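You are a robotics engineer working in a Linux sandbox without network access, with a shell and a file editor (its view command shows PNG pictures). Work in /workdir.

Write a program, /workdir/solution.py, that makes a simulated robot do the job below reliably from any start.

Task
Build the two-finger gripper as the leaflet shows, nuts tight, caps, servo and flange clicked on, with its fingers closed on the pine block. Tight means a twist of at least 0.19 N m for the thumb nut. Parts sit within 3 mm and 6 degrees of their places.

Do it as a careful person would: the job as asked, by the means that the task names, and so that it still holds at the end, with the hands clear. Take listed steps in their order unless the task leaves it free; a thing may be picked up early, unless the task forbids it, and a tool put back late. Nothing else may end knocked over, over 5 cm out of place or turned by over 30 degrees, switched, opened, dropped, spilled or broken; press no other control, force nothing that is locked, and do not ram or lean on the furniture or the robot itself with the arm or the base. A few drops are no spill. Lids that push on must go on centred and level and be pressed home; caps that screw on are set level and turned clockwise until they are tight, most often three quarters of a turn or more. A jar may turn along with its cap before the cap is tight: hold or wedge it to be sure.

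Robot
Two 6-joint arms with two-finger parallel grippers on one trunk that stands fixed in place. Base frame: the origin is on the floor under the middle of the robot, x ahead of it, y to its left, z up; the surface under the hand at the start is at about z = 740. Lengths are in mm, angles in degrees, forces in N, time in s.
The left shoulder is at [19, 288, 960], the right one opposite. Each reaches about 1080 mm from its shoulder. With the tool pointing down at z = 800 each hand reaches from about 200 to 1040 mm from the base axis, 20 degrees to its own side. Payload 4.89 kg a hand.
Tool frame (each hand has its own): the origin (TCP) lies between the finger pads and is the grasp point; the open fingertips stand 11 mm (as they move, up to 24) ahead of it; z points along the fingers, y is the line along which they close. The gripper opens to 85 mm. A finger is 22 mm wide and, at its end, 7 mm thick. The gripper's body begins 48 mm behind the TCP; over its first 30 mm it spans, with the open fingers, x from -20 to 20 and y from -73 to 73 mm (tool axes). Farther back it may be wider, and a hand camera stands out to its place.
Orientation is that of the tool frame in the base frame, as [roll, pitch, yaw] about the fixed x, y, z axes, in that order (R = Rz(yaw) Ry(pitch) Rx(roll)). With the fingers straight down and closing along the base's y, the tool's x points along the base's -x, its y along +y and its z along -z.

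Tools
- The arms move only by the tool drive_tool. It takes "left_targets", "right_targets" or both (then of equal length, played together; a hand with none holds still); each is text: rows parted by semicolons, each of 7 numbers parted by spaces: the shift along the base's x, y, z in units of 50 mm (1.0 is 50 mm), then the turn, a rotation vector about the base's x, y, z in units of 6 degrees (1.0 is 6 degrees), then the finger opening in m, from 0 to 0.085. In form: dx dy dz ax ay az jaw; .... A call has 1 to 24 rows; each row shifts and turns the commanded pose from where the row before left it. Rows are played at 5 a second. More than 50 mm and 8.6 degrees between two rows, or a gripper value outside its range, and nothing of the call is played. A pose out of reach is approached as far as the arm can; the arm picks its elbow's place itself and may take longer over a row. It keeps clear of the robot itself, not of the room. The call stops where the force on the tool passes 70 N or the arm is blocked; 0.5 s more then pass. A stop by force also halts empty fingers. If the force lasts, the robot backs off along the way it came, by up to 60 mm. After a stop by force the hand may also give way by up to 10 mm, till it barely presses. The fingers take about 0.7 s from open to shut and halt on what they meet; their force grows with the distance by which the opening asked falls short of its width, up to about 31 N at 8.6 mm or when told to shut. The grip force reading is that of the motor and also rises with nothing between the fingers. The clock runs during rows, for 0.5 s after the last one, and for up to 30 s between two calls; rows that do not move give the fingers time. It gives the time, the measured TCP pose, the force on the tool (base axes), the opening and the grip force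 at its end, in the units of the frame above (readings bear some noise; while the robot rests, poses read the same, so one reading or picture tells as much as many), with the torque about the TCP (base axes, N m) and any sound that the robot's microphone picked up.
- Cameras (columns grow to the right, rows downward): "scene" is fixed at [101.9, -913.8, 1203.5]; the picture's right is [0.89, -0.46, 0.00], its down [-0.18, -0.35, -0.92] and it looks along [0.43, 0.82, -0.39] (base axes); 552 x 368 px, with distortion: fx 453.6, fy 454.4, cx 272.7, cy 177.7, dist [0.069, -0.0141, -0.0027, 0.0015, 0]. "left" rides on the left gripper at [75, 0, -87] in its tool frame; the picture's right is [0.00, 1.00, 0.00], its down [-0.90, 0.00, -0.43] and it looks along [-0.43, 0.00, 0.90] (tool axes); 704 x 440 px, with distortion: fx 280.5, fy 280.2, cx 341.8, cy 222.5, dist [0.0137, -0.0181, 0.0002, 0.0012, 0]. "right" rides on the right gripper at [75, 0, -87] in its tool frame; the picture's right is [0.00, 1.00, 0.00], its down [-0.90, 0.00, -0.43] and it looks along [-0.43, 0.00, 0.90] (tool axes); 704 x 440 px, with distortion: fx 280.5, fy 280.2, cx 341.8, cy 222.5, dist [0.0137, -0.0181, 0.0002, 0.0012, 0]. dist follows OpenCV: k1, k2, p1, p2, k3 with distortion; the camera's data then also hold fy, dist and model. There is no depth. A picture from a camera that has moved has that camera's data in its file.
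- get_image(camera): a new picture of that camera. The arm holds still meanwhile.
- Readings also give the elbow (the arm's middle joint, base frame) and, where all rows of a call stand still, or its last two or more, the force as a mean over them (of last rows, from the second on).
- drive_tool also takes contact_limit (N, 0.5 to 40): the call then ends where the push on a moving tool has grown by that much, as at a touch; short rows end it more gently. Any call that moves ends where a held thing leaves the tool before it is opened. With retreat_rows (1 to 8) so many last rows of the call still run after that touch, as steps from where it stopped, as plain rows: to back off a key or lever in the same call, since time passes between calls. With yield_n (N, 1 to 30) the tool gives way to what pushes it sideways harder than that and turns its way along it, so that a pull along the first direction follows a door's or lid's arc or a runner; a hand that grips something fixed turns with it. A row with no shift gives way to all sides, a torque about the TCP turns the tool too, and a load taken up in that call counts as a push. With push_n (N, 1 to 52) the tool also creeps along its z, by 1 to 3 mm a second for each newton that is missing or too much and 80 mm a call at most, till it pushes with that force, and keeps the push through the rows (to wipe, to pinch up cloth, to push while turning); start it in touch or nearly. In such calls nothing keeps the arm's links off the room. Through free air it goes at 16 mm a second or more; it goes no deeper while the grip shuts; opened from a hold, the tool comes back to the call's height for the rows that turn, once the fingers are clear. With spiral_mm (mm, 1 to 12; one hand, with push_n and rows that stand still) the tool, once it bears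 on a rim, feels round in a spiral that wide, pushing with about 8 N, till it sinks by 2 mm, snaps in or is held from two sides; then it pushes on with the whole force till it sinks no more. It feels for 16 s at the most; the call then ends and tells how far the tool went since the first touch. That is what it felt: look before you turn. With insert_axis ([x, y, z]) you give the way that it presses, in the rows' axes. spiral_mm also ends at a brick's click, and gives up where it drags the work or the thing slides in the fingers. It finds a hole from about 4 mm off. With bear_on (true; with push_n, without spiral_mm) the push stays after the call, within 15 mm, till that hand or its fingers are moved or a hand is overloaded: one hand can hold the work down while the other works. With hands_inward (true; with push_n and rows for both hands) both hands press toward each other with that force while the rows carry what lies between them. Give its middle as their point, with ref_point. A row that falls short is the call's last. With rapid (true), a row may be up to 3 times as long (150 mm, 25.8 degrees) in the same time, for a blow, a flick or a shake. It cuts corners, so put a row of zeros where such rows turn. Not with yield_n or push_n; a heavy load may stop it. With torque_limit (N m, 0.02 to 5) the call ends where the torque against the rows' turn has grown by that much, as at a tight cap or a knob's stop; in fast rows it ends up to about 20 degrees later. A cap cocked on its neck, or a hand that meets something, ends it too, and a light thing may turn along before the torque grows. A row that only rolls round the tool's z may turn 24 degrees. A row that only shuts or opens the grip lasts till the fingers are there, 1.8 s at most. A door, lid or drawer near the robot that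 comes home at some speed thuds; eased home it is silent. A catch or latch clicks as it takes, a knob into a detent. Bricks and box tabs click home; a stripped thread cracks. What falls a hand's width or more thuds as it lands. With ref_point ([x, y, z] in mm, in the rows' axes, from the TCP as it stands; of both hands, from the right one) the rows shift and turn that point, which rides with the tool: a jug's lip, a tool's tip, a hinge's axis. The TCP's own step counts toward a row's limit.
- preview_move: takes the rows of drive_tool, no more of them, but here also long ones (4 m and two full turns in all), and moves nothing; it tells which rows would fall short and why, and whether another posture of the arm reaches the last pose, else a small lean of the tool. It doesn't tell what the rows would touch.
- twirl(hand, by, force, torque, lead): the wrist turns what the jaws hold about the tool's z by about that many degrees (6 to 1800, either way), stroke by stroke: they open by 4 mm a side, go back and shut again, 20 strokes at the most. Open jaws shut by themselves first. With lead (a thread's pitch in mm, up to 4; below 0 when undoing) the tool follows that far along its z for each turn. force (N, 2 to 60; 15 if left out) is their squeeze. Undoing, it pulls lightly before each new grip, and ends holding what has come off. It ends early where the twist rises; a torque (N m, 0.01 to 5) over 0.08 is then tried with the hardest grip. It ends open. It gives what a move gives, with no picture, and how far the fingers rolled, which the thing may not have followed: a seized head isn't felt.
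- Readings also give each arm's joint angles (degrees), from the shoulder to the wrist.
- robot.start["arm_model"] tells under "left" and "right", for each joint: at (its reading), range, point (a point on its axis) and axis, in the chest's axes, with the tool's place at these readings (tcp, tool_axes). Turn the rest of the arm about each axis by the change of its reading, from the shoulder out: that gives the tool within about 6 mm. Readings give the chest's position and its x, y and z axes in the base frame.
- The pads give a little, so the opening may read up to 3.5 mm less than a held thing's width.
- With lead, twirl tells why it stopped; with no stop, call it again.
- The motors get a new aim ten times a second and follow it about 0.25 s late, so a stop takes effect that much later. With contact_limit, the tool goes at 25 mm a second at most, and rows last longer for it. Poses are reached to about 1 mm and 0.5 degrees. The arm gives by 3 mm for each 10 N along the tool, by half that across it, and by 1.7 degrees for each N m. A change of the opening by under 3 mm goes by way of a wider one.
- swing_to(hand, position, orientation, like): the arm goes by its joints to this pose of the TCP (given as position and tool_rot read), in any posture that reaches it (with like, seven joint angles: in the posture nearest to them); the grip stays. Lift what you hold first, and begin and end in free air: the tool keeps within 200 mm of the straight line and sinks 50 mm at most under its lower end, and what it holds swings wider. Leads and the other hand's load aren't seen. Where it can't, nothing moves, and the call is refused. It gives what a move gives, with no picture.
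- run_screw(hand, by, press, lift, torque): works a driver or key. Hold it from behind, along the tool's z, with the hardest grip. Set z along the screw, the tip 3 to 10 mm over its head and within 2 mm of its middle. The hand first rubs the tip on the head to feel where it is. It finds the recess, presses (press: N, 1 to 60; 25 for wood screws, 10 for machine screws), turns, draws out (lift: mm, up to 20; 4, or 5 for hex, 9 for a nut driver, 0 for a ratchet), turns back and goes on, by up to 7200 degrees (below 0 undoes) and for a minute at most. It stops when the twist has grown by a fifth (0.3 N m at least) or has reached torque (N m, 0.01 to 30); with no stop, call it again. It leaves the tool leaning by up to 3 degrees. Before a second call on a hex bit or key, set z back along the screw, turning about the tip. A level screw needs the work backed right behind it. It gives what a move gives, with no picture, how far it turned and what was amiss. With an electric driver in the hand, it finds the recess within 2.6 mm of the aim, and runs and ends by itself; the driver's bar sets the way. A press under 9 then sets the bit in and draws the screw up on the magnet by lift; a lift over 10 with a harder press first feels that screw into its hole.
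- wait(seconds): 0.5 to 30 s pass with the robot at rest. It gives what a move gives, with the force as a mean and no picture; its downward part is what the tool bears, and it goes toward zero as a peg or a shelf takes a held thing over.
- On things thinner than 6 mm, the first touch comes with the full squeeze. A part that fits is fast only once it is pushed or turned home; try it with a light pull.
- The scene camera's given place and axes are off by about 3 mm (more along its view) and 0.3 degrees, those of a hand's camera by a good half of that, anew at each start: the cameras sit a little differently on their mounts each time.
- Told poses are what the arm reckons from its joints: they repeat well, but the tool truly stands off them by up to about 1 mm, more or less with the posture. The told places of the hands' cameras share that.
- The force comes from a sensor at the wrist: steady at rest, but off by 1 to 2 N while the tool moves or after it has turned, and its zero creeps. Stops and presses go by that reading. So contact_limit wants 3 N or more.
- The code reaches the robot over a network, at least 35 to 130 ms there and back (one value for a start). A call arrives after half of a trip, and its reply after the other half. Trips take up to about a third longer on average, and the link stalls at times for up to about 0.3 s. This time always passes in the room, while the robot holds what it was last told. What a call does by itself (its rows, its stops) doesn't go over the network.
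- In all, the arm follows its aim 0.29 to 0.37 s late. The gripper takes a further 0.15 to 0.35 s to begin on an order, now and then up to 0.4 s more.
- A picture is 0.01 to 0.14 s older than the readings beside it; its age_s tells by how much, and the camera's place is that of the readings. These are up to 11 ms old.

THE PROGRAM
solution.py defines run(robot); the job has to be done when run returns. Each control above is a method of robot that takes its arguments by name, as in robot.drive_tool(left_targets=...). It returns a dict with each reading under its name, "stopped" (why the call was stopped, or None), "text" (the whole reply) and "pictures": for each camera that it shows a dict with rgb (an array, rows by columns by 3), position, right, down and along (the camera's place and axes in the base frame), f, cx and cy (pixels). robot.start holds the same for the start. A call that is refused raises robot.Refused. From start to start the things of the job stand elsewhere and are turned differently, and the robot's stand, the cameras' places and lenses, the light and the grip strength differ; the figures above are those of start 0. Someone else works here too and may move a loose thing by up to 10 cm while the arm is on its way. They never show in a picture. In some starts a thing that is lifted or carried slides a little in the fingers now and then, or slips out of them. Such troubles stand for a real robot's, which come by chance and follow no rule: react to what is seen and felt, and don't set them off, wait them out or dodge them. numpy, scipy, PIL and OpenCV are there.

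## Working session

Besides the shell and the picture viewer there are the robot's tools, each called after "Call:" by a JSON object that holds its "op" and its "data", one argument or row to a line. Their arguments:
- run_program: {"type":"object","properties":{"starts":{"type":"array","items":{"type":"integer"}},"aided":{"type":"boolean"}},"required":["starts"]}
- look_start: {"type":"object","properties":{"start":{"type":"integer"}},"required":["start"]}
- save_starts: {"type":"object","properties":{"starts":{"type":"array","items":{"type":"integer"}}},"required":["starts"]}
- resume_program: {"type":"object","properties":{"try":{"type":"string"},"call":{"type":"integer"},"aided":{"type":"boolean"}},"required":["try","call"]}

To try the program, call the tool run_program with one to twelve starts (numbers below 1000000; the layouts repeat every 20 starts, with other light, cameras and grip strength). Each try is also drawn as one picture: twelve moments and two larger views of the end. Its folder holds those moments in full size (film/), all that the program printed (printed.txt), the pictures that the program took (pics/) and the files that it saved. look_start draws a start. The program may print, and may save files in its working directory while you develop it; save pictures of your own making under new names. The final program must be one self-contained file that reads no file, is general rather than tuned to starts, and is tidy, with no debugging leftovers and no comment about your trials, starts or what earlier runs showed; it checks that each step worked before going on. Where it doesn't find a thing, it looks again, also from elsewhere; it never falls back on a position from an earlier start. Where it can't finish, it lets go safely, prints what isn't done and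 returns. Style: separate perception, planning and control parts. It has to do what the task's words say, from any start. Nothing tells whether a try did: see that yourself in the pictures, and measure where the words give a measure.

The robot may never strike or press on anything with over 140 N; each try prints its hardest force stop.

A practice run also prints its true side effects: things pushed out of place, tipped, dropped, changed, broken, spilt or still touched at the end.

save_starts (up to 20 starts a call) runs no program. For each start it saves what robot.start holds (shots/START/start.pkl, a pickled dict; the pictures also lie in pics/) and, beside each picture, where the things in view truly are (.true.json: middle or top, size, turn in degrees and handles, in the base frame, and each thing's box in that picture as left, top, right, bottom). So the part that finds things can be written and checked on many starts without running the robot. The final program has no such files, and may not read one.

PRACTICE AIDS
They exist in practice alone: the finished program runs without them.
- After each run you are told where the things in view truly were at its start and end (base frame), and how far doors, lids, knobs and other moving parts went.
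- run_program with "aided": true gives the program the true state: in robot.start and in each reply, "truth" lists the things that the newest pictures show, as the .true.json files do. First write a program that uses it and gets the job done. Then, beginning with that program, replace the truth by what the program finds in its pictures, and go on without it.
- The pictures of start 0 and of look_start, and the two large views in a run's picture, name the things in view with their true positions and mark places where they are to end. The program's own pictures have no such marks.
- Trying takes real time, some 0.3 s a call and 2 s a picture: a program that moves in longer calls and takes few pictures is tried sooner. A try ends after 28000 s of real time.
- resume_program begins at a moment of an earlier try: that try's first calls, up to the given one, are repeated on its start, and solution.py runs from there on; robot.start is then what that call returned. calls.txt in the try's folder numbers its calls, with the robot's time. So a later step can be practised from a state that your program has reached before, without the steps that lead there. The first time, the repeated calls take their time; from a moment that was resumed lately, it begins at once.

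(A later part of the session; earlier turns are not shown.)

View /workdir/runs/035_start100/pics/715_right.png

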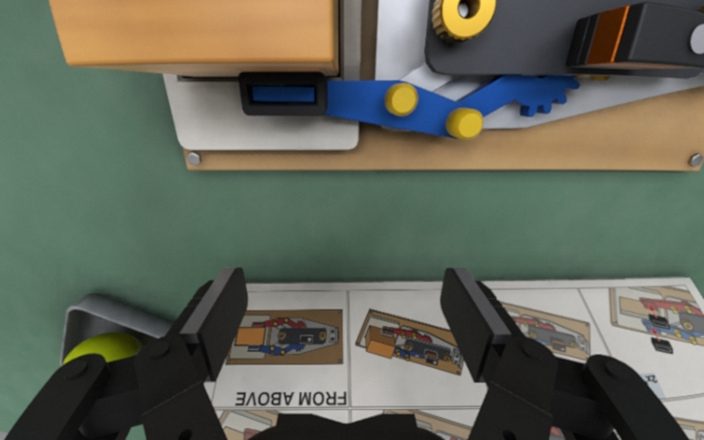

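View /workdir/runs/035_start100/film.png

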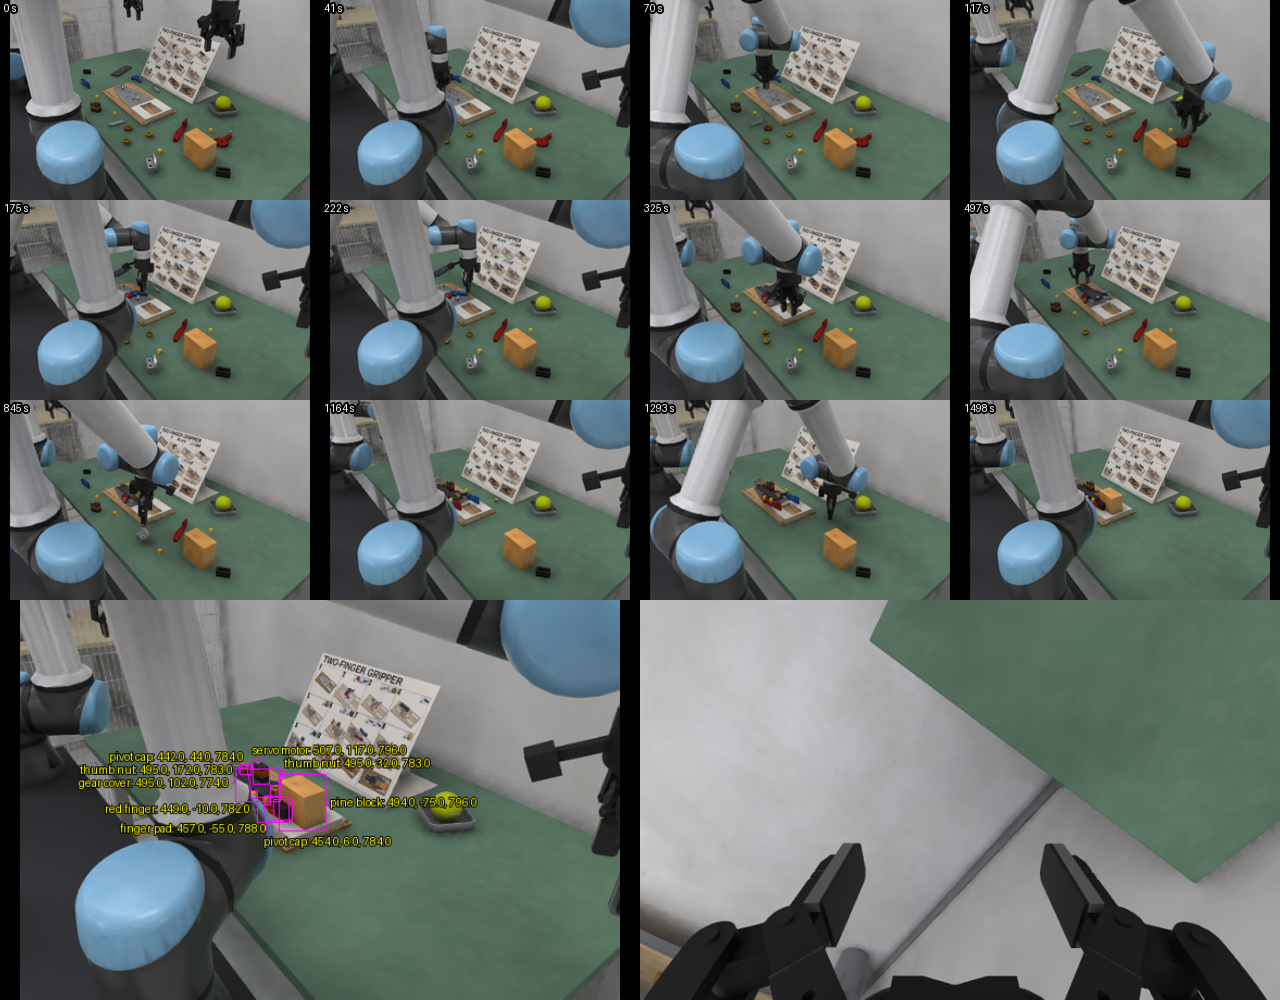

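```bash
cd /workdir; wc -l src/*.py; cat src/k_build.py
```

```text
    15 src/a_head.py
   254 src/b_geom.py
   183 src/c_kit.py
   204 src/d_view.py
   276 src/e_find.py
    87 src/f_close.py
   190 src/f_lost.py
   128 src/g_plan.py
   166 src/g_ways.py
   203 src/g_xgrasp.py
   232 src/h_arm.py
   138 src/i_work.py
   142 src/j_handle.py
   294 src/k_build.py
   111 src/z_dev.py
  2623 total
# ======================================================================================
# Control: the job
# ======================================================================================

class Builder(Handler):
    TRIES = 14
    SEATED, ENGAGED = 1.5, 4.5
    NUT_LEAD, NUT_TORQUE, NUT_LEAST_TURN = 1.25, 0.26, 720.0

    # ---------------------------------------------------------------- mounting a part

    def line_up(self, step, spin):
        """Looks at the held part and the bed; gives the hand's pose that seats the part."""
        arm, scene, load = self.arm, self.scene, self.arm.load
        view = arm.look()
        held, support = follow_held(view, load.kind, load.held)
        if support < 0.33 or tilt_of(held) > 9:
            raise load.shifted()
        load.held = held
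        in_hand = [(load.kind.model, view.hand @ held)]
        bed = fit_bed(view, scene, in_hand)[0]
        for name in step.rests_on:
            T, support = fit_mounted(view, scene, bed, name, in_hand)
            if support > 0.4:
                scene.mounted[name].pose = T
        return bed @ step.seat(scene.mounted) @ pose(yaw=spin) @ inverse(held)

    def insert(self, step, goal):
        """Lowers the held part onto its seat, or a nut onto its thread; tells whether it got there."""
        arm, snaps = self.arm, self.link.snaps

        def gap():
            return arm.pose[2, 3] - goal[2, 3]

        def home(within):
            return self.link.snaps > snaps if step.finish == "click" else gap() < within

        above = raised(goal, step.lead_in + 3)
        arm.go(above)
        arm.settle(above, UP, carry(arm.load.held, step.kind.model.bores), 0.45)
        arm.lower(gap() + 4, 7, 2)
        for force in {"drop": (15,), "click": (15, 23), "screw": ()}[step.finish]:
            if not home(self.SEATED):
                arm.lower(max(gap(), 0) + 0.4 * force, force, 1.5)
                arm.relax()
        if step.search and self.ENGAGED < gap() < step.lead_in - 1:
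            arm.feel_round(step.search, 12)
        return home(step.lead_in + 1 if step.finish == "screw" else self.ENGAGED)

    def is_tight(self, width):
        """Tries the nut between the open jaws with the full grip."""
        arm = self.arm
        if arm.reach.wrist_turn(arm.pose) < -120:
            arm.go(arm.aim @ pose(yaw=45))
        unloaded, tight = arm.torque, False
        if arm.grip(width):
            missing = max(0.05, self.NUT_TORQUE - (arm.torque - unloaded))
            tight = not arm.play(straight(arm.aim, arm.aim @ pose(yaw=-20), 1, 1), torque_limit=missing)
        arm.set_jaw(width + RELEASE)
        return tight

    def screw_down(self, step):
        """Turns the nut till it is tight; tells whether it ran down the thread first, else undoes it."""
        arm, width = self.arm, self.arm.load.width
        arm.relax()
        start, turned, stops = arm.pose[2, 3], 0.0, 0
        for _ in range(6):
            rolled, resisted = arm.twirl(1800, self.NUT_TORQUE, self.NUT_LEAD)
            turned, stops = turned + rolled, stops + resisted
            tight = resisted and (self.is_tight(width) or stops > 1)
            if tight:
                break
            if start - arm.pose[2, 3] > step.lead_in:
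                arm.lift(start - arm.pose[2, 3] - step.lead_in + 2)
        cocked = tight and turned < self.NUT_LEAST_TURN
        if cocked:
            arm.twirl(-1800, 2 * self.NUT_TORQUE, -self.NUT_LEAD)
            arm.set_jaw(width + RELEASE)
        self.draw_back()
        return tight and not cocked

    def mount(self, step):
        arm, scene, load, snaps = self.arm, self.scene, self.arm.load, self.link.snaps
        seat = scene.bed @ step.seat(scene.mounted)
        spin = best_spin(arm.reach, step, seat, load.held, load.width, nearby(scene.obstacles(), seat[:2, 3], 260))[1]
        goal = seat @ pose(yaw=spin) @ inverse(load.held)
        self.travel(raised(goal, step.lead_in + 15 + Load.SLIDE))
        for _ in range(3):
            arm.go(raised(goal, step.lead_in + 8), 5, contact_limit=12)
            if step.peek:
                arm.feel(step.peek * goal[:3, 0], 8)
            goal = self.line_up(step, spin)
            if self.insert(step, goal):
                break
        else:
            arm.go(raised(goal, step.lead_in + 20), 5, contact_limit=20)
            raise Trouble(f"the {step.name} doesn't go home")
        if step.finish == "screw":
            holds = self.screw_down(step)
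        else:
            self.let_go()
            holds = step.finish == "drop" or self.link.snaps > snaps
        self.confirm(step, spin, goal, holds)

    def confirm(self, step, spin, goal, holds):
        """Looks at the part that the hand has just left at the goal, and counts it as mounted if it sits right."""
        scene, seat = self.scene, step.seat(self.scene.mounted)
        part = scene.mounted[step.name] = Thing(step.kind, seat @ pose(yaw=spin))
        view = self.look_from(raised(goal, 55))
        bed = fit_bed(view, scene)[0]
        part.pose, support = fit_mounted(view, scene, bed, step.name)
        if step.finish == "drop":
            holds = support > max(0.42, support_if_propped(view, scene, bed, step.name, step.lead_in) - 0.06)
        if not holds:
            del scene.mounted[step.name]
            raise Lost(step.kind, carry(scene.bed @ seat, step.kind.model.middle), "doesn't sit right")

    # ---------------------------------------------------------------- putting things right

    def look_at_links(self):
        scene = self.scene
        for colour, side in SIDES:
            if not swinging_links(scene.mounted, colour):
                continue
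            over = scene.bed @ pose(50, side * 65, 110)
            _, hand, goal = min(((reach.stretch(H) + abs(reach.wrist_turn(H)) / 60, hand, H)
                                 for hand, reach in self.reaches.items() for yaw in (-135, -90, -45)
                                 for H in [over @ pose(yaw=side * yaw) @ pose(20)] if reach.allows(H)),
                                key=lambda option: option[0])
            self.use(hand)
            view = self.look_from(goal)
            bed = fit_bed(view, scene)[0]
            for links in swinging_links(scene.mounted, colour):
                mounted_at = functools.partial(swung, scene.mounted, links)
                angles = [yaw_of(scene.mounted[links[0]].pose), *range(0, side * 91, side * 5)]
                names = links + carried_by(scene.mounted, links)
                scene.mounted = mounted_at(fit_swing(view, bed, mounted_at, names, angles))

    def straighten_links(self):
        """Swings links that were knocked round back by their pins."""
        for attempt in range(8):
            self.look_at_links()
            wrong = link_out_of_line(self.scene.mounted, 0.15 * attempt)
            if wrong is None:
                return
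            side, width, path = pin_grip(self.scene, self.reaches, *wrong)
            arm = self.use(side)
            if self.grip_at(path[0], width, 4):
                if arm.play(path[1:], contact_limit=12):
                    arm.settle(path[-1], UP, [(0, 0, -20)], 0.5)
                arm.set_jaw(width + RELEASE)
                self.draw_back()
        raise Trouble("the links can't be brought into line")

    def screw_in_place(self, step, height):
        """Grips a nut that stands on its thread, so high over its seat, and runs it down."""
        scene, grasp = self.scene, next(mounting_grasps(NUT))
        seat, held = raised(scene.bed @ step.seat(scene.mounted), height), inverse(grasp.hand)
        points = nearby(scene.obstacles(), seat[:2, 3], 260)
        (_, spin), side = min((best_spin(reach, step, seat, held, grasp.width, points), side)
                              for side, reach in self.reaches.items())
        arm, goal = self.use(side), seat @ pose(yaw=spin) @ grasp.hand
        if not self.grip_at(goal, grasp.width, 6):
            raise Lost(NUT, carry(seat, NUT.model.middle), "couldn't be gripped on its stud")
        arm.load, arm.aim = Load(NUT, grasp.width, held), arm.pose
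        self.confirm(step, spin, goal, self.screw_down(step))

    def finish_in_place(self, step):
        """Takes a part that has come to lie on its seat for mounted, a nut once it is run down; tells if it did."""
        scene, seat = self.scene, step.seat(self.scene.mounted)
        for thing in scene.all_of(step.kind) if step.finish != "click" else ():
            T = inverse(scene.bed) @ thing.pose
            if step.is_seated(T, scene.mounted):
                scene.loose.remove(thing)
                if step.finish == "screw":
                    self.screw_in_place(step, T[2, 3] - seat[2, 3])
                else:
                    scene.mounted[step.name] = Thing(step.kind, pose(*T[:2, 3], seat[2, 3], yaw_of(T)))
                return True
        return False

    def do(self, step):
        """Mounts one part, and puts right whatever goes wrong; the links are checked then, and before a finger."""
        scene, planner = self.scene, PickPlanner(self.scene, self.reaches, step)
        doubtful, last = step.kind in (RED_FINGER, BLUE_FINGER), None
        for _ in range(self.TRIES):
            try:
                self.clear_up(planner)
                done = step.name in scene.mounted or self.finish_in_place(step)
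                if doubtful and not any(map(scene.is_over_bed, scene.loose)):
                    self.straighten_links()
                    doubtful = False
                if done:
                    return
                pick = self.approach(step.kind, planner)
                self.take(pick, planner)
                if pick.direct:
                    self.mount(step)
                    return
            except DeadEnd:
                raise
            except Trouble as trouble:
                doubtful, last = True, trouble
                if isinstance(trouble, Lost):
                    self.lost.append(trouble)
        raise DeadEnd(last or f"the {step.name} can't be taken so that it can be mounted")

    # ---------------------------------------------------------------- closing the fingers

    def push(self, points, side, yaw):
        """Takes the side of the shut jaws through points of the bed's frame, from outside inward."""
        arm, scene = self.arm, self.scene
        arm.jaw = 0.0
        path = [scene.bed @ pose(x, y + side * FINGER_SIZES[0][0], z + tip_reach(0), yaw) for x, y, z in points]
        back = backed_off(path[0], hand_boxes(0, 0), scene.obstacles())
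        self.travel(back)
        if arm.go(path[0], 5, contact_limit=5):
            arm.play(path[1:], contact_limit=8)
            arm.go(path[0], 5)
        arm.go(back, 20)

    def inspect_finger(self, colour, side, yaw):
        """Looks down along the block's side; gives the link's angle, the pad's gap and whether the pad is there."""
        scene = self.scene
        view = self.look_from(scene.bed @ pose(115, side * 36, 125, yaw) @ pose(75))
        bed = fit_bed(view, scene)[0]
        for name, changes in ((f"{colour} gear link", [pose(yaw=side * turn) for turn in range(-4, 17, 4)]),
                              ("pine block", [pose()]),
                              (f"{colour} pad", [pose(y=y) for y in range(-8, 9, 2)])):
            scene.mounted[name].pose, support = fit_mounted(view, scene, bed, name, (), changes)
        return side * yaw_of(scene.mounted[f"{colour} gear link"].pose), pad_gap(scene.mounted, colour), support > 0.47

    def close_fingers(self):
        """Swings the links shut by their caps, then lays both pads against the block."""
        scene = self.scene
        _, hand, yaw = min((reach.stretch(H) + abs(reach.wrist_turn(H)) / 30, hand, yaw)
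                           for hand, reach in self.reaches.items() for yaw in (90, -90)
                           for H in [scene.bed @ pose(100, 0, 60, yaw)])
        self.use(hand)
        for colour, side in SIDES:
            self.push(cap_push(scene.mounted, colour, side), side, yaw)
            for other, sense in SIDES:
                scene.mounted = swung(scene.mounted, *swinging_links(scene.mounted, other), sense * (SHUT_ANGLE + 1))
        seen_shut = 0
        for turn, (colour, side) in enumerate(SIDES * 6):
            angle, gap, seen = self.inspect_finger(colour, side, yaw)
            seen_shut = seen_shut + 1 if seen else 0
            if angle > SHUT_ANGLE + 2 + 0.2 * turn:
                seen_shut = 0
                self.push(cap_push(scene.mounted, colour, side), side, yaw)
            elif gap > 0.6 + 0.1 * turn:
                seen_shut = 0
                self.push(pad_push(scene.mounted, colour, side), side, yaw)
            if seen_shut == 2:
                return
        raise Trouble("the fingers aren't closed on the block")

    # ---------------------------------------------------------------- the whole

    def build(self, steps):
        for step in steps:
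            self.do(step)

    def withdraw(self):
        """Leaves what the hand still holds on the table and takes both hands clear."""
        if self.arm.load:
            step = next(step for step in leaflet_steps() if step.kind is self.arm.load.kind)
            self.put_down(PickPlanner(self.scene, self.reaches, step))
        for arm in self.arms.values():
            self.park(arm)


def twice(action):
    try:
        action()
    except Trouble:
        action()


def run(robot):
    builder = Builder(robot)
    try:
        twice(builder.prepare)
        builder.build(leaflet_steps())
        twice(builder.close_fingers)
    except (Trouble, ValueError, cv2.error) as trouble:
        mounted = builder.scene.mounted if builder.scene else {}
        left = [f"mounting the {step.name}" for step in leaflet_steps() if step.name not in mounted]
        print(f"Stopped: {trouble}. Not done: {', '.join(left + ['closing the fingers'])}.")
    try:
        if builder.scene:
            twice(builder.withdraw)
    except Trouble as trouble:
        print(f"The hands aren't clear: {trouble}.")
```

```bash
cd /workdir; cat src/j_handle.py
```

```text
# ======================================================================================
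# Control: finding, taking and leaving parts
# ======================================================================================

class Handler(Workplace):
    """Handles loose parts; lost lists those that have to be looked for."""

    CHOICES = 150

    def __init__(self, robot):
        super().__init__(robot)
        self.lost = []

    def likely_spots(self, kind, site):
        """Where to look for a part: at the site, wherever its paint shows on the table, and on the bed."""
        if site is not None:
            yield site
        side, seen = self.arm.reach.side, []
        for sign, (x, y) in itertools.product((side, -side), self.SURVEY_SPOTS):
            view = self.look_down(x, sign * y, self.SURVEY_HEIGHT - 40)
            self.scene.recheck([view])
            for spot in self.scene.strange_spots(view, kind):
                if all(np.linalg.norm(spot - other) > 70 for other in seen):
                    seen.append(spot)
                    yield spot
        yield from carry(self.scene.bed, [(40, 0, 0), (160, 0, 0), (-80, 0, 0)])

    def hunt(self, kind, spot):
        views = self.look_round(spot)
        self.scene.recheck(views, spot)
        return Hunt(self.scene, views, kind, spot).best()

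    def find(self, kind, site):
        """Finds a part, however it lies, and adds it to the scene; tells whether it could."""
        best, found = Hunt.FAIR, None
        for spot in self.likely_spots(kind, site):
            grade, thing = self.hunt(kind, spot)
            if grade > 0.7 * Hunt.FAIR and np.linalg.norm(thing.middle[:2] - spot[:2]) > 50:
                grade, thing = self.hunt(kind, thing.middle)
            if grade > best:
                best, found = grade, thing
            if best > (Hunt.FAIR + 0.05 if spot is site else Hunt.SURE):
                break
        if found:
            self.scene.add(found)
        return found is not None

    def choose(self, planner, things, arms):
        """The best pick that one of these arms can get to; None if there is none."""
        picks = itertools.islice(planner.ranked(things, {arm.side: arm.aim for arm in arms}), self.CHOICES)
        return next((pick for pick in picks if self.can_visit(pick.side, pick.hand)), None)

    def approach(self, kind, planner):
        """Brings an open hand over a part of this kind, seen just now; one that has fallen goes first."""
        scene, site = self.scene, None
        for _ in range(5):
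            if not (scene.all_of(kind) or self.find(kind, site)):
                raise DeadEnd(f"no {kind.name} was found")
            fallen = [thing for thing in scene.all_of(kind) if not scene.stands_on_table(thing)]
            pick = self.choose(planner, fallen or scene.all_of(kind), self.arms.values())
            if pick is None:
                raise DeadEnd(f"no hand can take the {kind.name} as it lies")
            site = pick.thing.middle
            try:
                view = self.look_from(pick.hand @ pose(z=55))
            except Trouble:
                planner.failed.append(pick.hand)
                raise
            scene.recheck([view], site)
            if fallen and pick.thing not in scene.loose:
                raise Lost(kind, site, "has moved")
            scene.discover([view])
            if pick.thing in scene.loose:
                closer = self.choose(planner, [pick.thing], [self.arm])
                if closer is not None and closer.cost < pick.cost + 20:
                    return closer
        raise Trouble(f"the {kind.name} wasn't seen from close by")

    def grip_at(self, goal, width, gap, slack=3.0):
        """Comes along the fingers to a pose, or slack short of it; tells whether they then grip that width."""
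        arm, axis = self.arm, goal[:3, 2]
        opening = arm.jaw = min(width + 2 * gap, WIDE_OPEN)
        back = backed_off(goal, hand_boxes(width - 1, opening), self.scene.obstacles())
        self.travel(back)
        arm.settle(back, axis, [(0, 0, -20)], 0.8 if gap > 4 else 0.6)
        arm.feel(axis * ((goal - arm.pose)[:3, 3] @ axis))
        if arm.is_at(goal, slack) and arm.grip(width):
            return True
        arm.set_jaw(opening)
        arm.go(back, 20)
        return False

    def take(self, pick, planner):
        arm, scene, grasp, thing = self.arm, self.scene, pick.grasp, pick.thing
        gripped = self.grip_at(pick.hand, grasp.width, pick.gap, 3 if pick.direct else 7)
        scene.loose.remove(thing)
        if gripped:
            held = fit_held(arm.look(), thing.kind, grasp.held(arm.pose, thing.pose))[0]
            arm.load = Load(thing.kind, grasp.width, held)
            if arm.feel((0, 0, 14 if scene.stands_on_table(thing) else 30), 14, 7):
                return
            arm.lower(arm.pose[2, 3] - pick.hand[2, 3])
            self.let_go()
        planner.failed.append(pick.hand)
        raise Lost(thing.kind, thing.middle, "couldn't be taken")

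    def let_go(self):
        """Opens the jaws and draws back, tipping a part that leans the way the hand does; gives its place."""
        arm, load = self.arm, self.arm.load
        arm.relax()
        T = arm.pose @ load.held
        arm.set_jaw(max(load.width, arm.opening) + RELEASE)
        if tilt_of(T) > 20:
            arm.feel(np.append(14 * arm.aim[:2, 2], 0))
        self.draw_back(carry(T, load.kind.model.points))
        return carry(T, load.kind.model.middle)

    def draw_back(self, points=()):
        arm = self.arm
        arm.go(backed_off(arm.aim, arm.boxes, np.vstack([self.scene.obstacles(), *points])), 20)

    def put_down(self, planner):
        """Leaves the held part on a free spot of the table, as upright as the hand allows."""
        arm, load = self.arm, self.arm.load
        places = itertools.islice(planner.resting_places(arm.side, arm.aim, load), self.CHOICES)
        T = next((T for T in places if self.can_visit(arm.side, T @ inverse(load.held))), None)
        if T is None:
            raise DeadEnd(f"there is no place to put the {load.kind.name}")
        self.travel(raised(T @ inverse(load.held), 14 + load.sag))
        arm.lower(load.sag + (16 if lowest_point(T, load.kind) < self.scene.level + 0.5 else 14), 4, 3)
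        self.lost.append(Lost(load.kind, self.let_go(), "was put down"))

    def clear_up(self, planner):
        """Empties the hand and finds all that is lost."""
        if self.arm.load:
            self.put_down(planner)
        elif self.lost:
            self.draw_back()
        while self.lost:
            self.arm.lift(max(0.0, self.scene.level + 130 - self.arm.aim[2, 3]), 40)
            self.find(self.lost[0].kind, self.lost[0].site)
            del self.lost[0]
```

```bash
cd /workdir; sed -n 545,590p runs/035_start103/calls.txt | cut -c1-260; ls runs/035_start103/pics | awk -F_ '$1>=540' | grep png | tr '\n' ' '; cat runs/035_start103/printed.txt
```

```text
545 1292.9 s drive_tool
546 1294.0 s drive_tool
547 1296.0 s drive_tool
548 1297.2 s drive_tool
549 1299.0 s drive_tool
550 1299.1 s get_image
551 1299.4 s preview_move
552 1305.1 s drive_tool
553 1306.2 s drive_tool
554 1306.4 s get_image
555 1306.5 s preview_move
556 1308.7 s drive_tool
557 1309.7 s drive_tool
558 1312.1 s drive_tool
559 1313.9 s drive_tool
560 1314.0 s get_image
561 1315.4 s drive_tool
562 1321.5 s drive_tool
563 1323.8 s drive_tool
564 1324.8 s drive_tool
565 1325.8 s drive_tool
566 1329.0 s drive_tool
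567 1329.1 s get_image
568 1333.6 s drive_tool
569 1333.7 s get_image
570 1338.1 s drive_tool
571 1338.2 s get_image
572 1342.9 s drive_tool
573 1343.0 s get_image
574 1358.9 s drive_tool
575 1359.0 s get_image
576 1363.5 s drive_tool
577 1363.6 s get_image
578 1368.2 s drive_tool
579 1368.3 s get_image
580 1373.0 s drive_tool
581 1373.1 s get_image
582 1390.6 s drive_tool
583 1391.8 s drive_tool
540_left.png 546_left.png 553_left.png 557_left.png 562_left.png 571_right.png 573_right.png 575_right.png 577_right.png 579_right.png 581_right.png 584_right.png 589_right.png 595_right.png 603_right.png 607_right.png 613_right.png 620_right.png 622_right.png 624_right.png 626_right.png 629_right.png 631_right.png 633_right.png 635_right.png Stopped: no hand can take the pine block as it lies. Not done: mounting the pine block, closing the fingers.
```

```bash
cd /workdir; cat src/c_kit.py src/g_plan.py
```

```text
# ======================================================================================
# The kit. The bed's frame lies on the table between the gear pins, with x toward the
# pocket and y toward the blue finger. A part's frame lies in its underside.
# ======================================================================================

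PLATE, LINK_TOP, FINGER_TOP, SHOULDER, COVER_TOP, NEST_TOP = 16.3, 26.3, 36.3, 27.2, 35.2, 26.7
GEAR_PIN, LINK_PIN, PINION_PIN, FLANGE_PINS = (0.0, 24.0), (37.05, 12.0), (-37.1, 12.0), (-116.1, 12.0)
STUDS, POCKET = (-82.1, 58.05), 164.3
LINK_LENGTH, BLADE = 55.0, (98.6, 13.9)
OPEN_ANGLE, SHUT_ANGLE = 42.0, 30.0
BLUE_TOOTH, RED_TOOTH, GEAR_PITCH, PINION_PITCH = 60.0, 63.75, 22.5, 36.0


def pin(x, y, radius, z0, z1, paint=METAL, weight=0.6, bevel=1.0):
    return Solid(circle(x, y, radius, 20), z0, z1, paint, bevel=bevel, weight=weight, foot=0.3)


def bed_model():
    half = np.vstack([arc(82, 46, 14, 0, 90, 4), [[-5, 58], [-125.8, 27], [-128.5, 24.5], [-130, 20]]])
    solids = [Solid(rectangle(-150, 230, -87.9, 87.9), 0, 10, WARM, foot=0, weight=0.7),
              Solid(np.vstack([half, mirrored(half)]), 10, PLATE, METAL, foot=0),
              Solid(rectangle(106.1, 222.2, -70, 70, 6), 10, NEST_TOP, METAL, foot=0, rims=0,
                    holes=[rectangle(116, 212.6, -29, 29)]),
              pin(*PINION_PIN, 4, PLATE, LINK_TOP, weight=1)]
    for side in (1, -1):
        for (x, y), top in ((GEAR_PIN, LINK_TOP), (LINK_PIN, LINK_TOP), (FLANGE_PINS, 30.6)):
            solids.append(pin(x, side * y, 4, PLATE, top, weight=1))
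    for x in STUDS:
        solids += [pin(x, 0, 6, PLATE, SHOULDER, weight=1, bevel=0), pin(x, 0, 3.9, SHOULDER, 43.55, weight=1)]
    return Model(solids, 2.0)


def gear_model(first_tooth, paint):
    neck = math.degrees(math.asin(8 / 20.4))
    outline = np.vstack([arc(LINK_LENGTH, 0, 8, -90, 90, 11), arc(0, 0, 20.4, neck, first_tooth - 10, 5),
                         teeth(first_tooth, GEAR_PITCH, 12, [(20.3, 2.5), (23.5, 2.43), (26.5, 1.07)]),
                         arc(0, 0, 20.4, first_tooth + 11 * GEAR_PITCH + 10, 360 - neck, 4)])
    return Model([Solid(outline, 0, 10, paint, holes=[circle(0, 0, 4.6)]), pin(LINK_LENGTH, 0, 4, 10, 28.5)])


def link_model():
    outline = round_hull([(0, 0, 8), (LINK_LENGTH, 0, 8)])
    return Model([Solid(outline, 0, 10, METAL, holes=[circle(0, 0, 4.6)]), pin(LINK_LENGTH, 0, 4, 10, 28.5)])


def pinion_model():
    outline = teeth(0, PINION_PITCH, 10, [(11.3, 2.08), (14.5, 2.39), (17.4, 1.05)])
    return Model([Solid(outline, 0, 10, WARM, sockets=[circle(0, 0, 4.6)]), pin(0, 0, 4.9, 10, 25.3, WARM)])


def finger_model(paint, flip):
    outline = flip(round_hull([(0, 0, 9.45), (111.5, 13.8, 5.95), (37, 12, 9.45)]))
    blade = flip(rectangle(BLADE[0] - 15.35, BLADE[0] + 15.35, BLADE[1] - 3.5, BLADE[1] + 3.5))
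    return Model([Solid(outline, 0, 10, paint, holes=[flip(circle(0, 0, 4.6)), flip(circle(37, 12, 4.6))]),
                  Solid(blade, 10, 32, paint, foot=0.2)])


def cover_model():
    holes = [circle(-82.1, 0, 4.6), circle(58, 0, 4.8), circle(*PINION_PIN, 5.7)]
    return Model([Solid(rectangle(-94, 70, -27, 27, 12), 0, 8, DARK, holes=holes, rims=0.6),
                  pin(-15, 12, 3, 8, 14.8)], 1.6)


def nut_model():
    bore = [circle(0, 0, 4.4)]
    return Model([Solid(circle(0, 0, 7.5), 0, 5, WARM, sockets=bore),
                  Solid(circle(0, 0, 12.85, 48), 5, 18, WARM, bore, foot=0.3, rims=0.7)])


def cap_model():
    return Model([Solid(circle(0, 0, 8, 40), 0, 15.5, WARM, sockets=[circle(0, 0, 4.2)], bevel=1.9, rims=0.6)])


def servo_model():
    outline = rectangle(-11.4, 30.4, -11.45, 11.45, 1.5, 3)
    return Model([Solid(outline, 0, 14, DARK, weight=0.7), Solid(outline, 14, 30, WARM, foot=0, weight=0.5),
                  Solid(outline, 30, 39.7, DARK, foot=0), pin(0, 0, 6.7, 39.7, 41.5, PALE, 1.5, 0)])


def flange_model():
    upright = twist((-10.2, 0, 26), (0, -90, 0))
    return Model([Solid(circle(0, 0, 12), 7.7, 11.4, MIRROR, frame=upright, weight=0.3),
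                  Solid(circle(0, 0, 26, 48), 0, 7.7, MIRROR, frame=upright, foot=1),
                  Solid(rectangle(-10.2, 9.8, -22, 22), 0, 26, METAL, [circle(0, y, 4.3) for y in (12, -12)],
                        foot=0.2, rims=1),
                  Solid(rectangle(-17.4, -10.7, -11, 11), 48, 49.5, METAL, weight=0)])


THROUGH = "through"


class Kind:
    """A kind of part. period is the turn after which it looks the same, 0 if it is round.

    grasps, for mounting it, are (x, y, yaw, width, height of the fingertips, cost). pinches, for
    shifting it or standing it up, are (x, y, z, yaw, width). A yaw of None stands for any, and
    THROUGH for jaws on its top and underside. flips are the tumbles that leave it the same.
    """

    def __init__(self, name, model, grasps, pinches, period=360.0, flips=()):
        self.name, self.model, self.grasps, self.pinches = name, model, grasps, pinches
        self.period, self.flips = period, [(0, 0, 0), *flips]


def along(xs, width, tips):
    return [(x, 0, 0, width, tips, abs(x - xs[0]) / 5) for x in xs]


def gear_kind(name, first_tooth, paint):
    return Kind(name, gear_model(first_tooth, paint), along((35, 39, 45), 16, 1.5),
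                [(39, 0, 5, 0, 16), (50, 0, 5, 0, 16), (LINK_LENGTH, 0, 19, None, 8)]
                + [(x, y, 5, THROUGH, 10) for x, y in ((36, 0), (-14, 0), (0, 14), (0, -14))])


def finger_kind(name, paint, side):
    boss, blade = (37.47, side * 8.96), (BLADE[0], side * BLADE[1])
    return Kind(name, finger_model(paint, np.array if side > 0 else mirrored),
                [(*boss, side * 8.85, 25.2, 1.5, 0), (*blade, 0, 7, 13, 12)],
                [(*boss, 5, side * 8.85, 25.2), (*blade, 21, 0, 7), (*blade, 16, THROUGH, 32)]
                + [(x, side * y, 5, THROUGH, 10) for x, y in ((60, 11), (37, 9), (12, 3))])


RED_GEAR, BLUE_GEAR = gear_kind("red gear link", RED_TOOTH, RED), gear_kind("blue gear link", BLUE_TOOTH, BLUE)
RED_FINGER, BLUE_FINGER = finger_kind("red finger", RED, 1), finger_kind("blue finger", BLUE, -1)
LINK = Kind("plain link", link_model(), along((52, 55, 40, 28, 15), 16, 1.5),
            [(x, 0, 5, 0, 16) for x in (28, 8, 48)]
            + [(LINK_LENGTH, 0, 19, None, 8), (27.5, 0, 5, 90, 71), (28, 0, 5, THROUGH, 10), (6, 0, 5, THROUGH, 10)])
PINION = Kind("drive pinion", pinion_model(), [(0, 0, None, 9.8, 12, 0)],
              [(0, 0, 18, None, 9.8), (0, 0, 5, None, 34.2)], PINION_PITCH)
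COVER = Kind("gear cover", cover_model(), along((-12, -25, 1, -40, 16), 54, 1.5),
             [(x, 0, 4, 0, 54) for x in (-12, -40, 16, -68, 44)] + [(x, -15, 4, THROUGH, 8) for x in (-55, 20)])
NUT = Kind("thumb nut", nut_model(), [(0, 0, None, 25.7, 4, 0), (0, 0, None, 25.7, 11.5, 6)],
           [(0, 0, 11.5, None, 25.7), (0, 0, 9, THROUGH, 18)], 0)
FLANGE = Kind("flange", flange_model(), [(2.5, 0, 180, 44, tips, cost) for tips, cost in ((6, 0), (13, 2), (19, 6))],
              [(2.5, 0, 15, 0, 44), (-5.9, 0, 19, 90, 31.4), (-14, 0, 26, 0, 52), (2, 0, 13, THROUGH, 26)])
SERVO = Kind("servo", servo_model(), [(9.5, 0, 0, 22.9, 14, 0), (9.5, 0, 90, 41.8, 14, 3), (9.5, 0, 0, 22.9, 28, 5)],
             [(9.5, 0, 21, 0, 22.9), (9.5, 0, 21, 90, 41.8), (19, 0, 19.85, THROUGH, 39.7)])
CAP = Kind("pivot cap", cap_model(), [(0, 0, None, 16, 3, 0)],
           [(0, 0, 7.5, None, 16), (0, 0, 7.75, THROUGH, 15.5)], 0)
PAD = Kind("finger pad", Model([Solid(rectangle(-21, 21, -9.9, 9.9, 3), 0, 24, DARK,
                                      [rectangle(-16.2, 16.2, -4.25, 4.25)], rims=0.5)]),
           [(0, 0, 0, 19.8, 6, 0), (0, 0, 0, 19.8, 13, 2), (0, 0, 90, 42, 6, 3), (0, 0, 90, 42, 13, 5)],
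           [(0, 0, 12, 0, 19.8), (0, 0, 12, 90, 42), (0, 0, 12, THROUGH, 24)], 180.0, [(180, 0, 0)])
BLOCK = Kind("pine block", Model([Solid(rectangle(-46.5, 46.5, -27.5, 27.5), 0, 93, WARM)], 2.5),
             along((0, 18, -18), 55, 62), [(0, 0, 58, 0, 55), (0, 0, 76, 0, 55)], 180.0,
             [(0, turn, 0) for turn in (90, 180, 270)])
KINDS = (RED_GEAR, BLUE_GEAR, LINK, PINION, COVER, NUT, FLANGE, SERVO, RED_FINGER, BLUE_FINGER, CAP, PAD, BLOCK)

BED = bed_model()
LEAFLET = Model([Solid(np.array([[0, 0], [282, 0], [141, 276.0]]), -214, 214, METAL, foot=1,
                       frame=twist(turn=(90, 0, 0)))], 4.0)


# The hand's frame lies in the TCP with z up the fingers and the camera toward -x.
TOOL_TO_HAND = np.diag([-1.0, 1.0, -1.0, 1.0])
WIDE_OPEN = 85.0
HAND_BODY = [(-20, 20, -36, 36, 48, 78), (-20, 20, -73, 73, 52, 92), (-45, 58, -45, 45, 78, 200),
             (-100, -30, -24, 24, 72, 120), (-65, 65, -65, 65, 170, 300)]
FINGER_SIZES = [(11, 0, 7.5, 0, 38), (8, 0, 14, 5, 38), (19.5, -1, 17, 38, 70), (14, 0, 32, 42, 70)]
FINGER_BACKS = [(9, 0, 18, 9, 42), (10, 0, 22.5, 18, 42), (11.5, 0, 27, 27, 42), (13, 0, 31, 35, 42)]


def tip_reach(opening):
    """How far the fingertips stand ahead of the TCP."""
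    return math.sqrt(57.15 ** 2 - (opening / 2 - 5.5) ** 2) - 32.4


def pinch_point(opening):
    return pose(z=4 - tip_reach(opening))


def paired(narrow, wide, sizes):
    """Boxes on both fingers, from (half width, inner, outer, low, high) reckoned from a pad's tip."""
    tip, boxes = -tip_reach(narrow), []
    for half_x, inner, outer, low, high in sizes:
        y0, y1 = narrow / 2 + inner, wide / 2 + outer
        boxes += [(-half_x, half_x, y0, y1, tip + low, tip + high), (-half_x, half_x, -y1, -y0, tip + low, tip + high)]
    return boxes


def hand_boxes(narrow, wide):
    """Boxes (x0, x1, y0, y1, z0, z1) that hold the hand at all openings between the two."""
    return np.array(HAND_BODY + paired(narrow, wide, FINGER_SIZES + FINGER_BACKS), float)
# ======================================================================================
# Planning: the leaflet's steps
# ======================================================================================

SIDES = (("red", -1), ("blue", 1))


class Step:
    """One part to mount.

    seat(mounted) is its pose on the bed, which may follow the parts named in rests_on; lead_in is
    how far above its seat it can first touch; finish is "drop", "click" or "screw"; peek is how
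    far the hand has to go aside for its camera to see the seat; search is how far round it may
    feel for the seat if it sticks on the rim.
    """

    def __init__(self, name, kind, seat, lead_in, finish="drop", rests_on=(), peek=0.0, search=0.0):
        self.name, self.kind, self.seat, self.lead_in = name, kind, seat, lead_in
        self.finish, self.rests_on, self.peek, self.search = finish, rests_on, peek, search

    def is_seated(self, T, mounted):
        """Whether a part at this pose on the bed lies on its seat, or a nut on its thread."""
        bores, on_thread = self.kind.model.bores, self.finish == "screw"
        misses = carry(T, bores) - carry(self.seat(mounted), bores)
        misses[:, 2] -= misses[:, 2].clip(0, self.lead_in * on_thread)
        return tilt_of(T) < (10 if on_thread else 4) and np.linalg.norm(misses, axis=1).max() < 2.2


def pinion_seat(mounted):
    """The pinion turned so that a gap of it faces the blue gear's nearest tooth."""
    toward = math.degrees(math.atan2(PINION_PIN[1] - GEAR_PIN[1], PINION_PIN[0] - GEAR_PIN[0]))
    past = wrap(BLUE_TOOTH + yaw_of(mounted["blue gear link"].pose) - toward, GEAR_PITCH)
    return pose(*PINION_PIN, PLATE, toward + 180 + PINION_PITCH / 2 - past * PINION_PITCH / GEAR_PITCH)


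def finger_seat(colour, side):
    def seat(mounted):
        a, b = (carry(mounted[f"{colour} {link} link"].pose, (LINK_LENGTH, 0, 0)) for link in ("gear", "plain"))
        yaw = math.degrees(math.atan2(b[1] - a[1], b[0] - a[0]) - math.atan2(-side * 12, 37))
        return pose(*(a + b)[:2] / 2, LINK_TOP, yaw) @ pose(-18.5, side * 6)
    return seat


def leaflet_steps():
    def fixed(*where):
        return lambda mounted: pose(*where)

    def turned_as(name, x, y, sense=1):
        return lambda mounted: pose(x, y, PLATE, sense * yaw_of(mounted[name].pose))

    def on_finger(name, x, y):
        return lambda mounted: mounted[name].pose @ pose(x, y, FINGER_TOP - LINK_TOP)

    steps = [Step("red gear link", RED_GEAR, fixed(GEAR_PIN[0], -GEAR_PIN[1], PLATE, -OPEN_ANGLE), 10),
             Step("blue gear link", BLUE_GEAR, turned_as("red gear link", *GEAR_PIN, -1), 10,
                  rests_on=["red gear link"])]
    steps += [Step(f"{colour} plain link", LINK, turned_as(f"{colour} gear link", LINK_PIN[0], side * LINK_PIN[1]), 10)
              for colour, side in SIDES]
    steps += [Step("drive pinion", PINION, pinion_seat, 10, rests_on=["blue gear link"]),
              Step("gear cover", COVER, fixed(0, 0, SHOULDER), 16.4)]
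    steps += [Step(f"{which} thumb nut", NUT, fixed(x, 0, COVER_TOP), 8.4, "screw")
              for which, x in zip(("rear", "front"), STUDS)]
    steps += [Step("flange", FLANGE, fixed(FLANGE_PINS[0], 0, PLATE), 14.3, "click"),
              Step("servo", SERVO, fixed(*PINION_PIN, COVER_TOP), 6.8, "click")]
    steps += [Step(f"{colour} finger", kind, finger_seat(colour, side), 18.5,
                   rests_on=[f"{colour} gear link", f"{colour} plain link"])
              for (colour, side), kind in zip(SIDES, (RED_FINGER, BLUE_FINGER))]
    steps += [Step(f"{which} {colour} cap", CAP, on_finger(f"{colour} finger", x, -side * y), 8.5, "click",
                   [f"{colour} finger"])
              for colour, side in SIDES for which, x, y in (("rear", 0, 0), ("front", 37, 12))]
    steps += [Step(f"{colour} pad", PAD, on_finger(f"{colour} finger", BLADE[0], -side * BLADE[1]), 22,
                   rests_on=[f"{colour} finger"], peek=42, search=2) for colour, side in SIDES]
    return steps + [Step("pine block", BLOCK, fixed(POCKET, 0, 10), 16.7)]


def swung(mounted, links, yaw):
    """The mounted parts as they stand when these links are at a yaw."""
    moved = dict(mounted)
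    for name in links:
        moved[name] = Thing(mounted[name].kind, pose(*mounted[name].pose[:3, 3], yaw))
    for step in leaflet_steps():
        if step.name in carried_by(mounted, links):
            moved[step.name] = Thing(step.kind, step.seat(moved))
    return moved


def carried_by(mounted, links):
    """The finger on these links, and its caps and pad, as far as they are mounted."""
    colour = links[0].split()[0]
    return [name for name in mounted if colour in name.split() and "link" not in name]


def swinging_links(mounted, colour):
    """The mounted links of one side, in groups that swing as one."""
    links = [name for name in (f"{colour} gear link", f"{colour} plain link") if name in mounted]
    return [links] if f"{colour} finger" in mounted else [[name] for name in links]


def link_out_of_line(mounted, slack):
    """A link that has been knocked round, and the yaw that it should have; None if there is none."""
    for colour, side in SIDES:
        for name, *_ in swinging_links(mounted, colour):
            yaw, limit = side * OPEN_ANGLE, 4
            if "plain" in name:
                yaw, limit = yaw_of(mounted[f"{colour} gear link"].pose), 1.4
            if abs(yaw_of(mounted[name].pose) - yaw) > limit + slack:
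                return name, yaw
    return None


def pad_gap(mounted, colour):
    """How far a pad stands off the block."""
    middle = (inverse(mounted["pine block"].pose) @ mounted[f"{colour} pad"].pose)[:3, 3]
    return abs(middle[1]) - BLOCK.model.high[1] - PAD.model.high[1]


def cap_push(mounted, colour, side):
    """The points, in the bed's frame, through which the rear cap's outer side is pushed to shut a finger."""
    angles = np.linspace(side * yaw_of(mounted[f"{colour} gear link"].pose) + 9, SHUT_ANGLE - 0.5, 12)
    return [(GEAR_PIN[0] + x, side * (GEAR_PIN[1] + y + CAP.model.high[1]), FINGER_TOP + 3)
            for x, y in LINK_LENGTH * np.column_stack([np.cos(np.radians(angles)), np.sin(np.radians(angles))])]


def pad_push(mounted, colour, side):
    """The points through which a pad's outer face is pushed to lay it against the block."""
    x, y = mounted[f"{colour} pad"].pose[:2, 3]
    gap = pad_gap(mounted, colour)
    return [(x, y + side * (PAD.model.high[1] + off), FINGER_TOP + 3) for off in np.linspace(7, -gap - 0.6, 10)]
```

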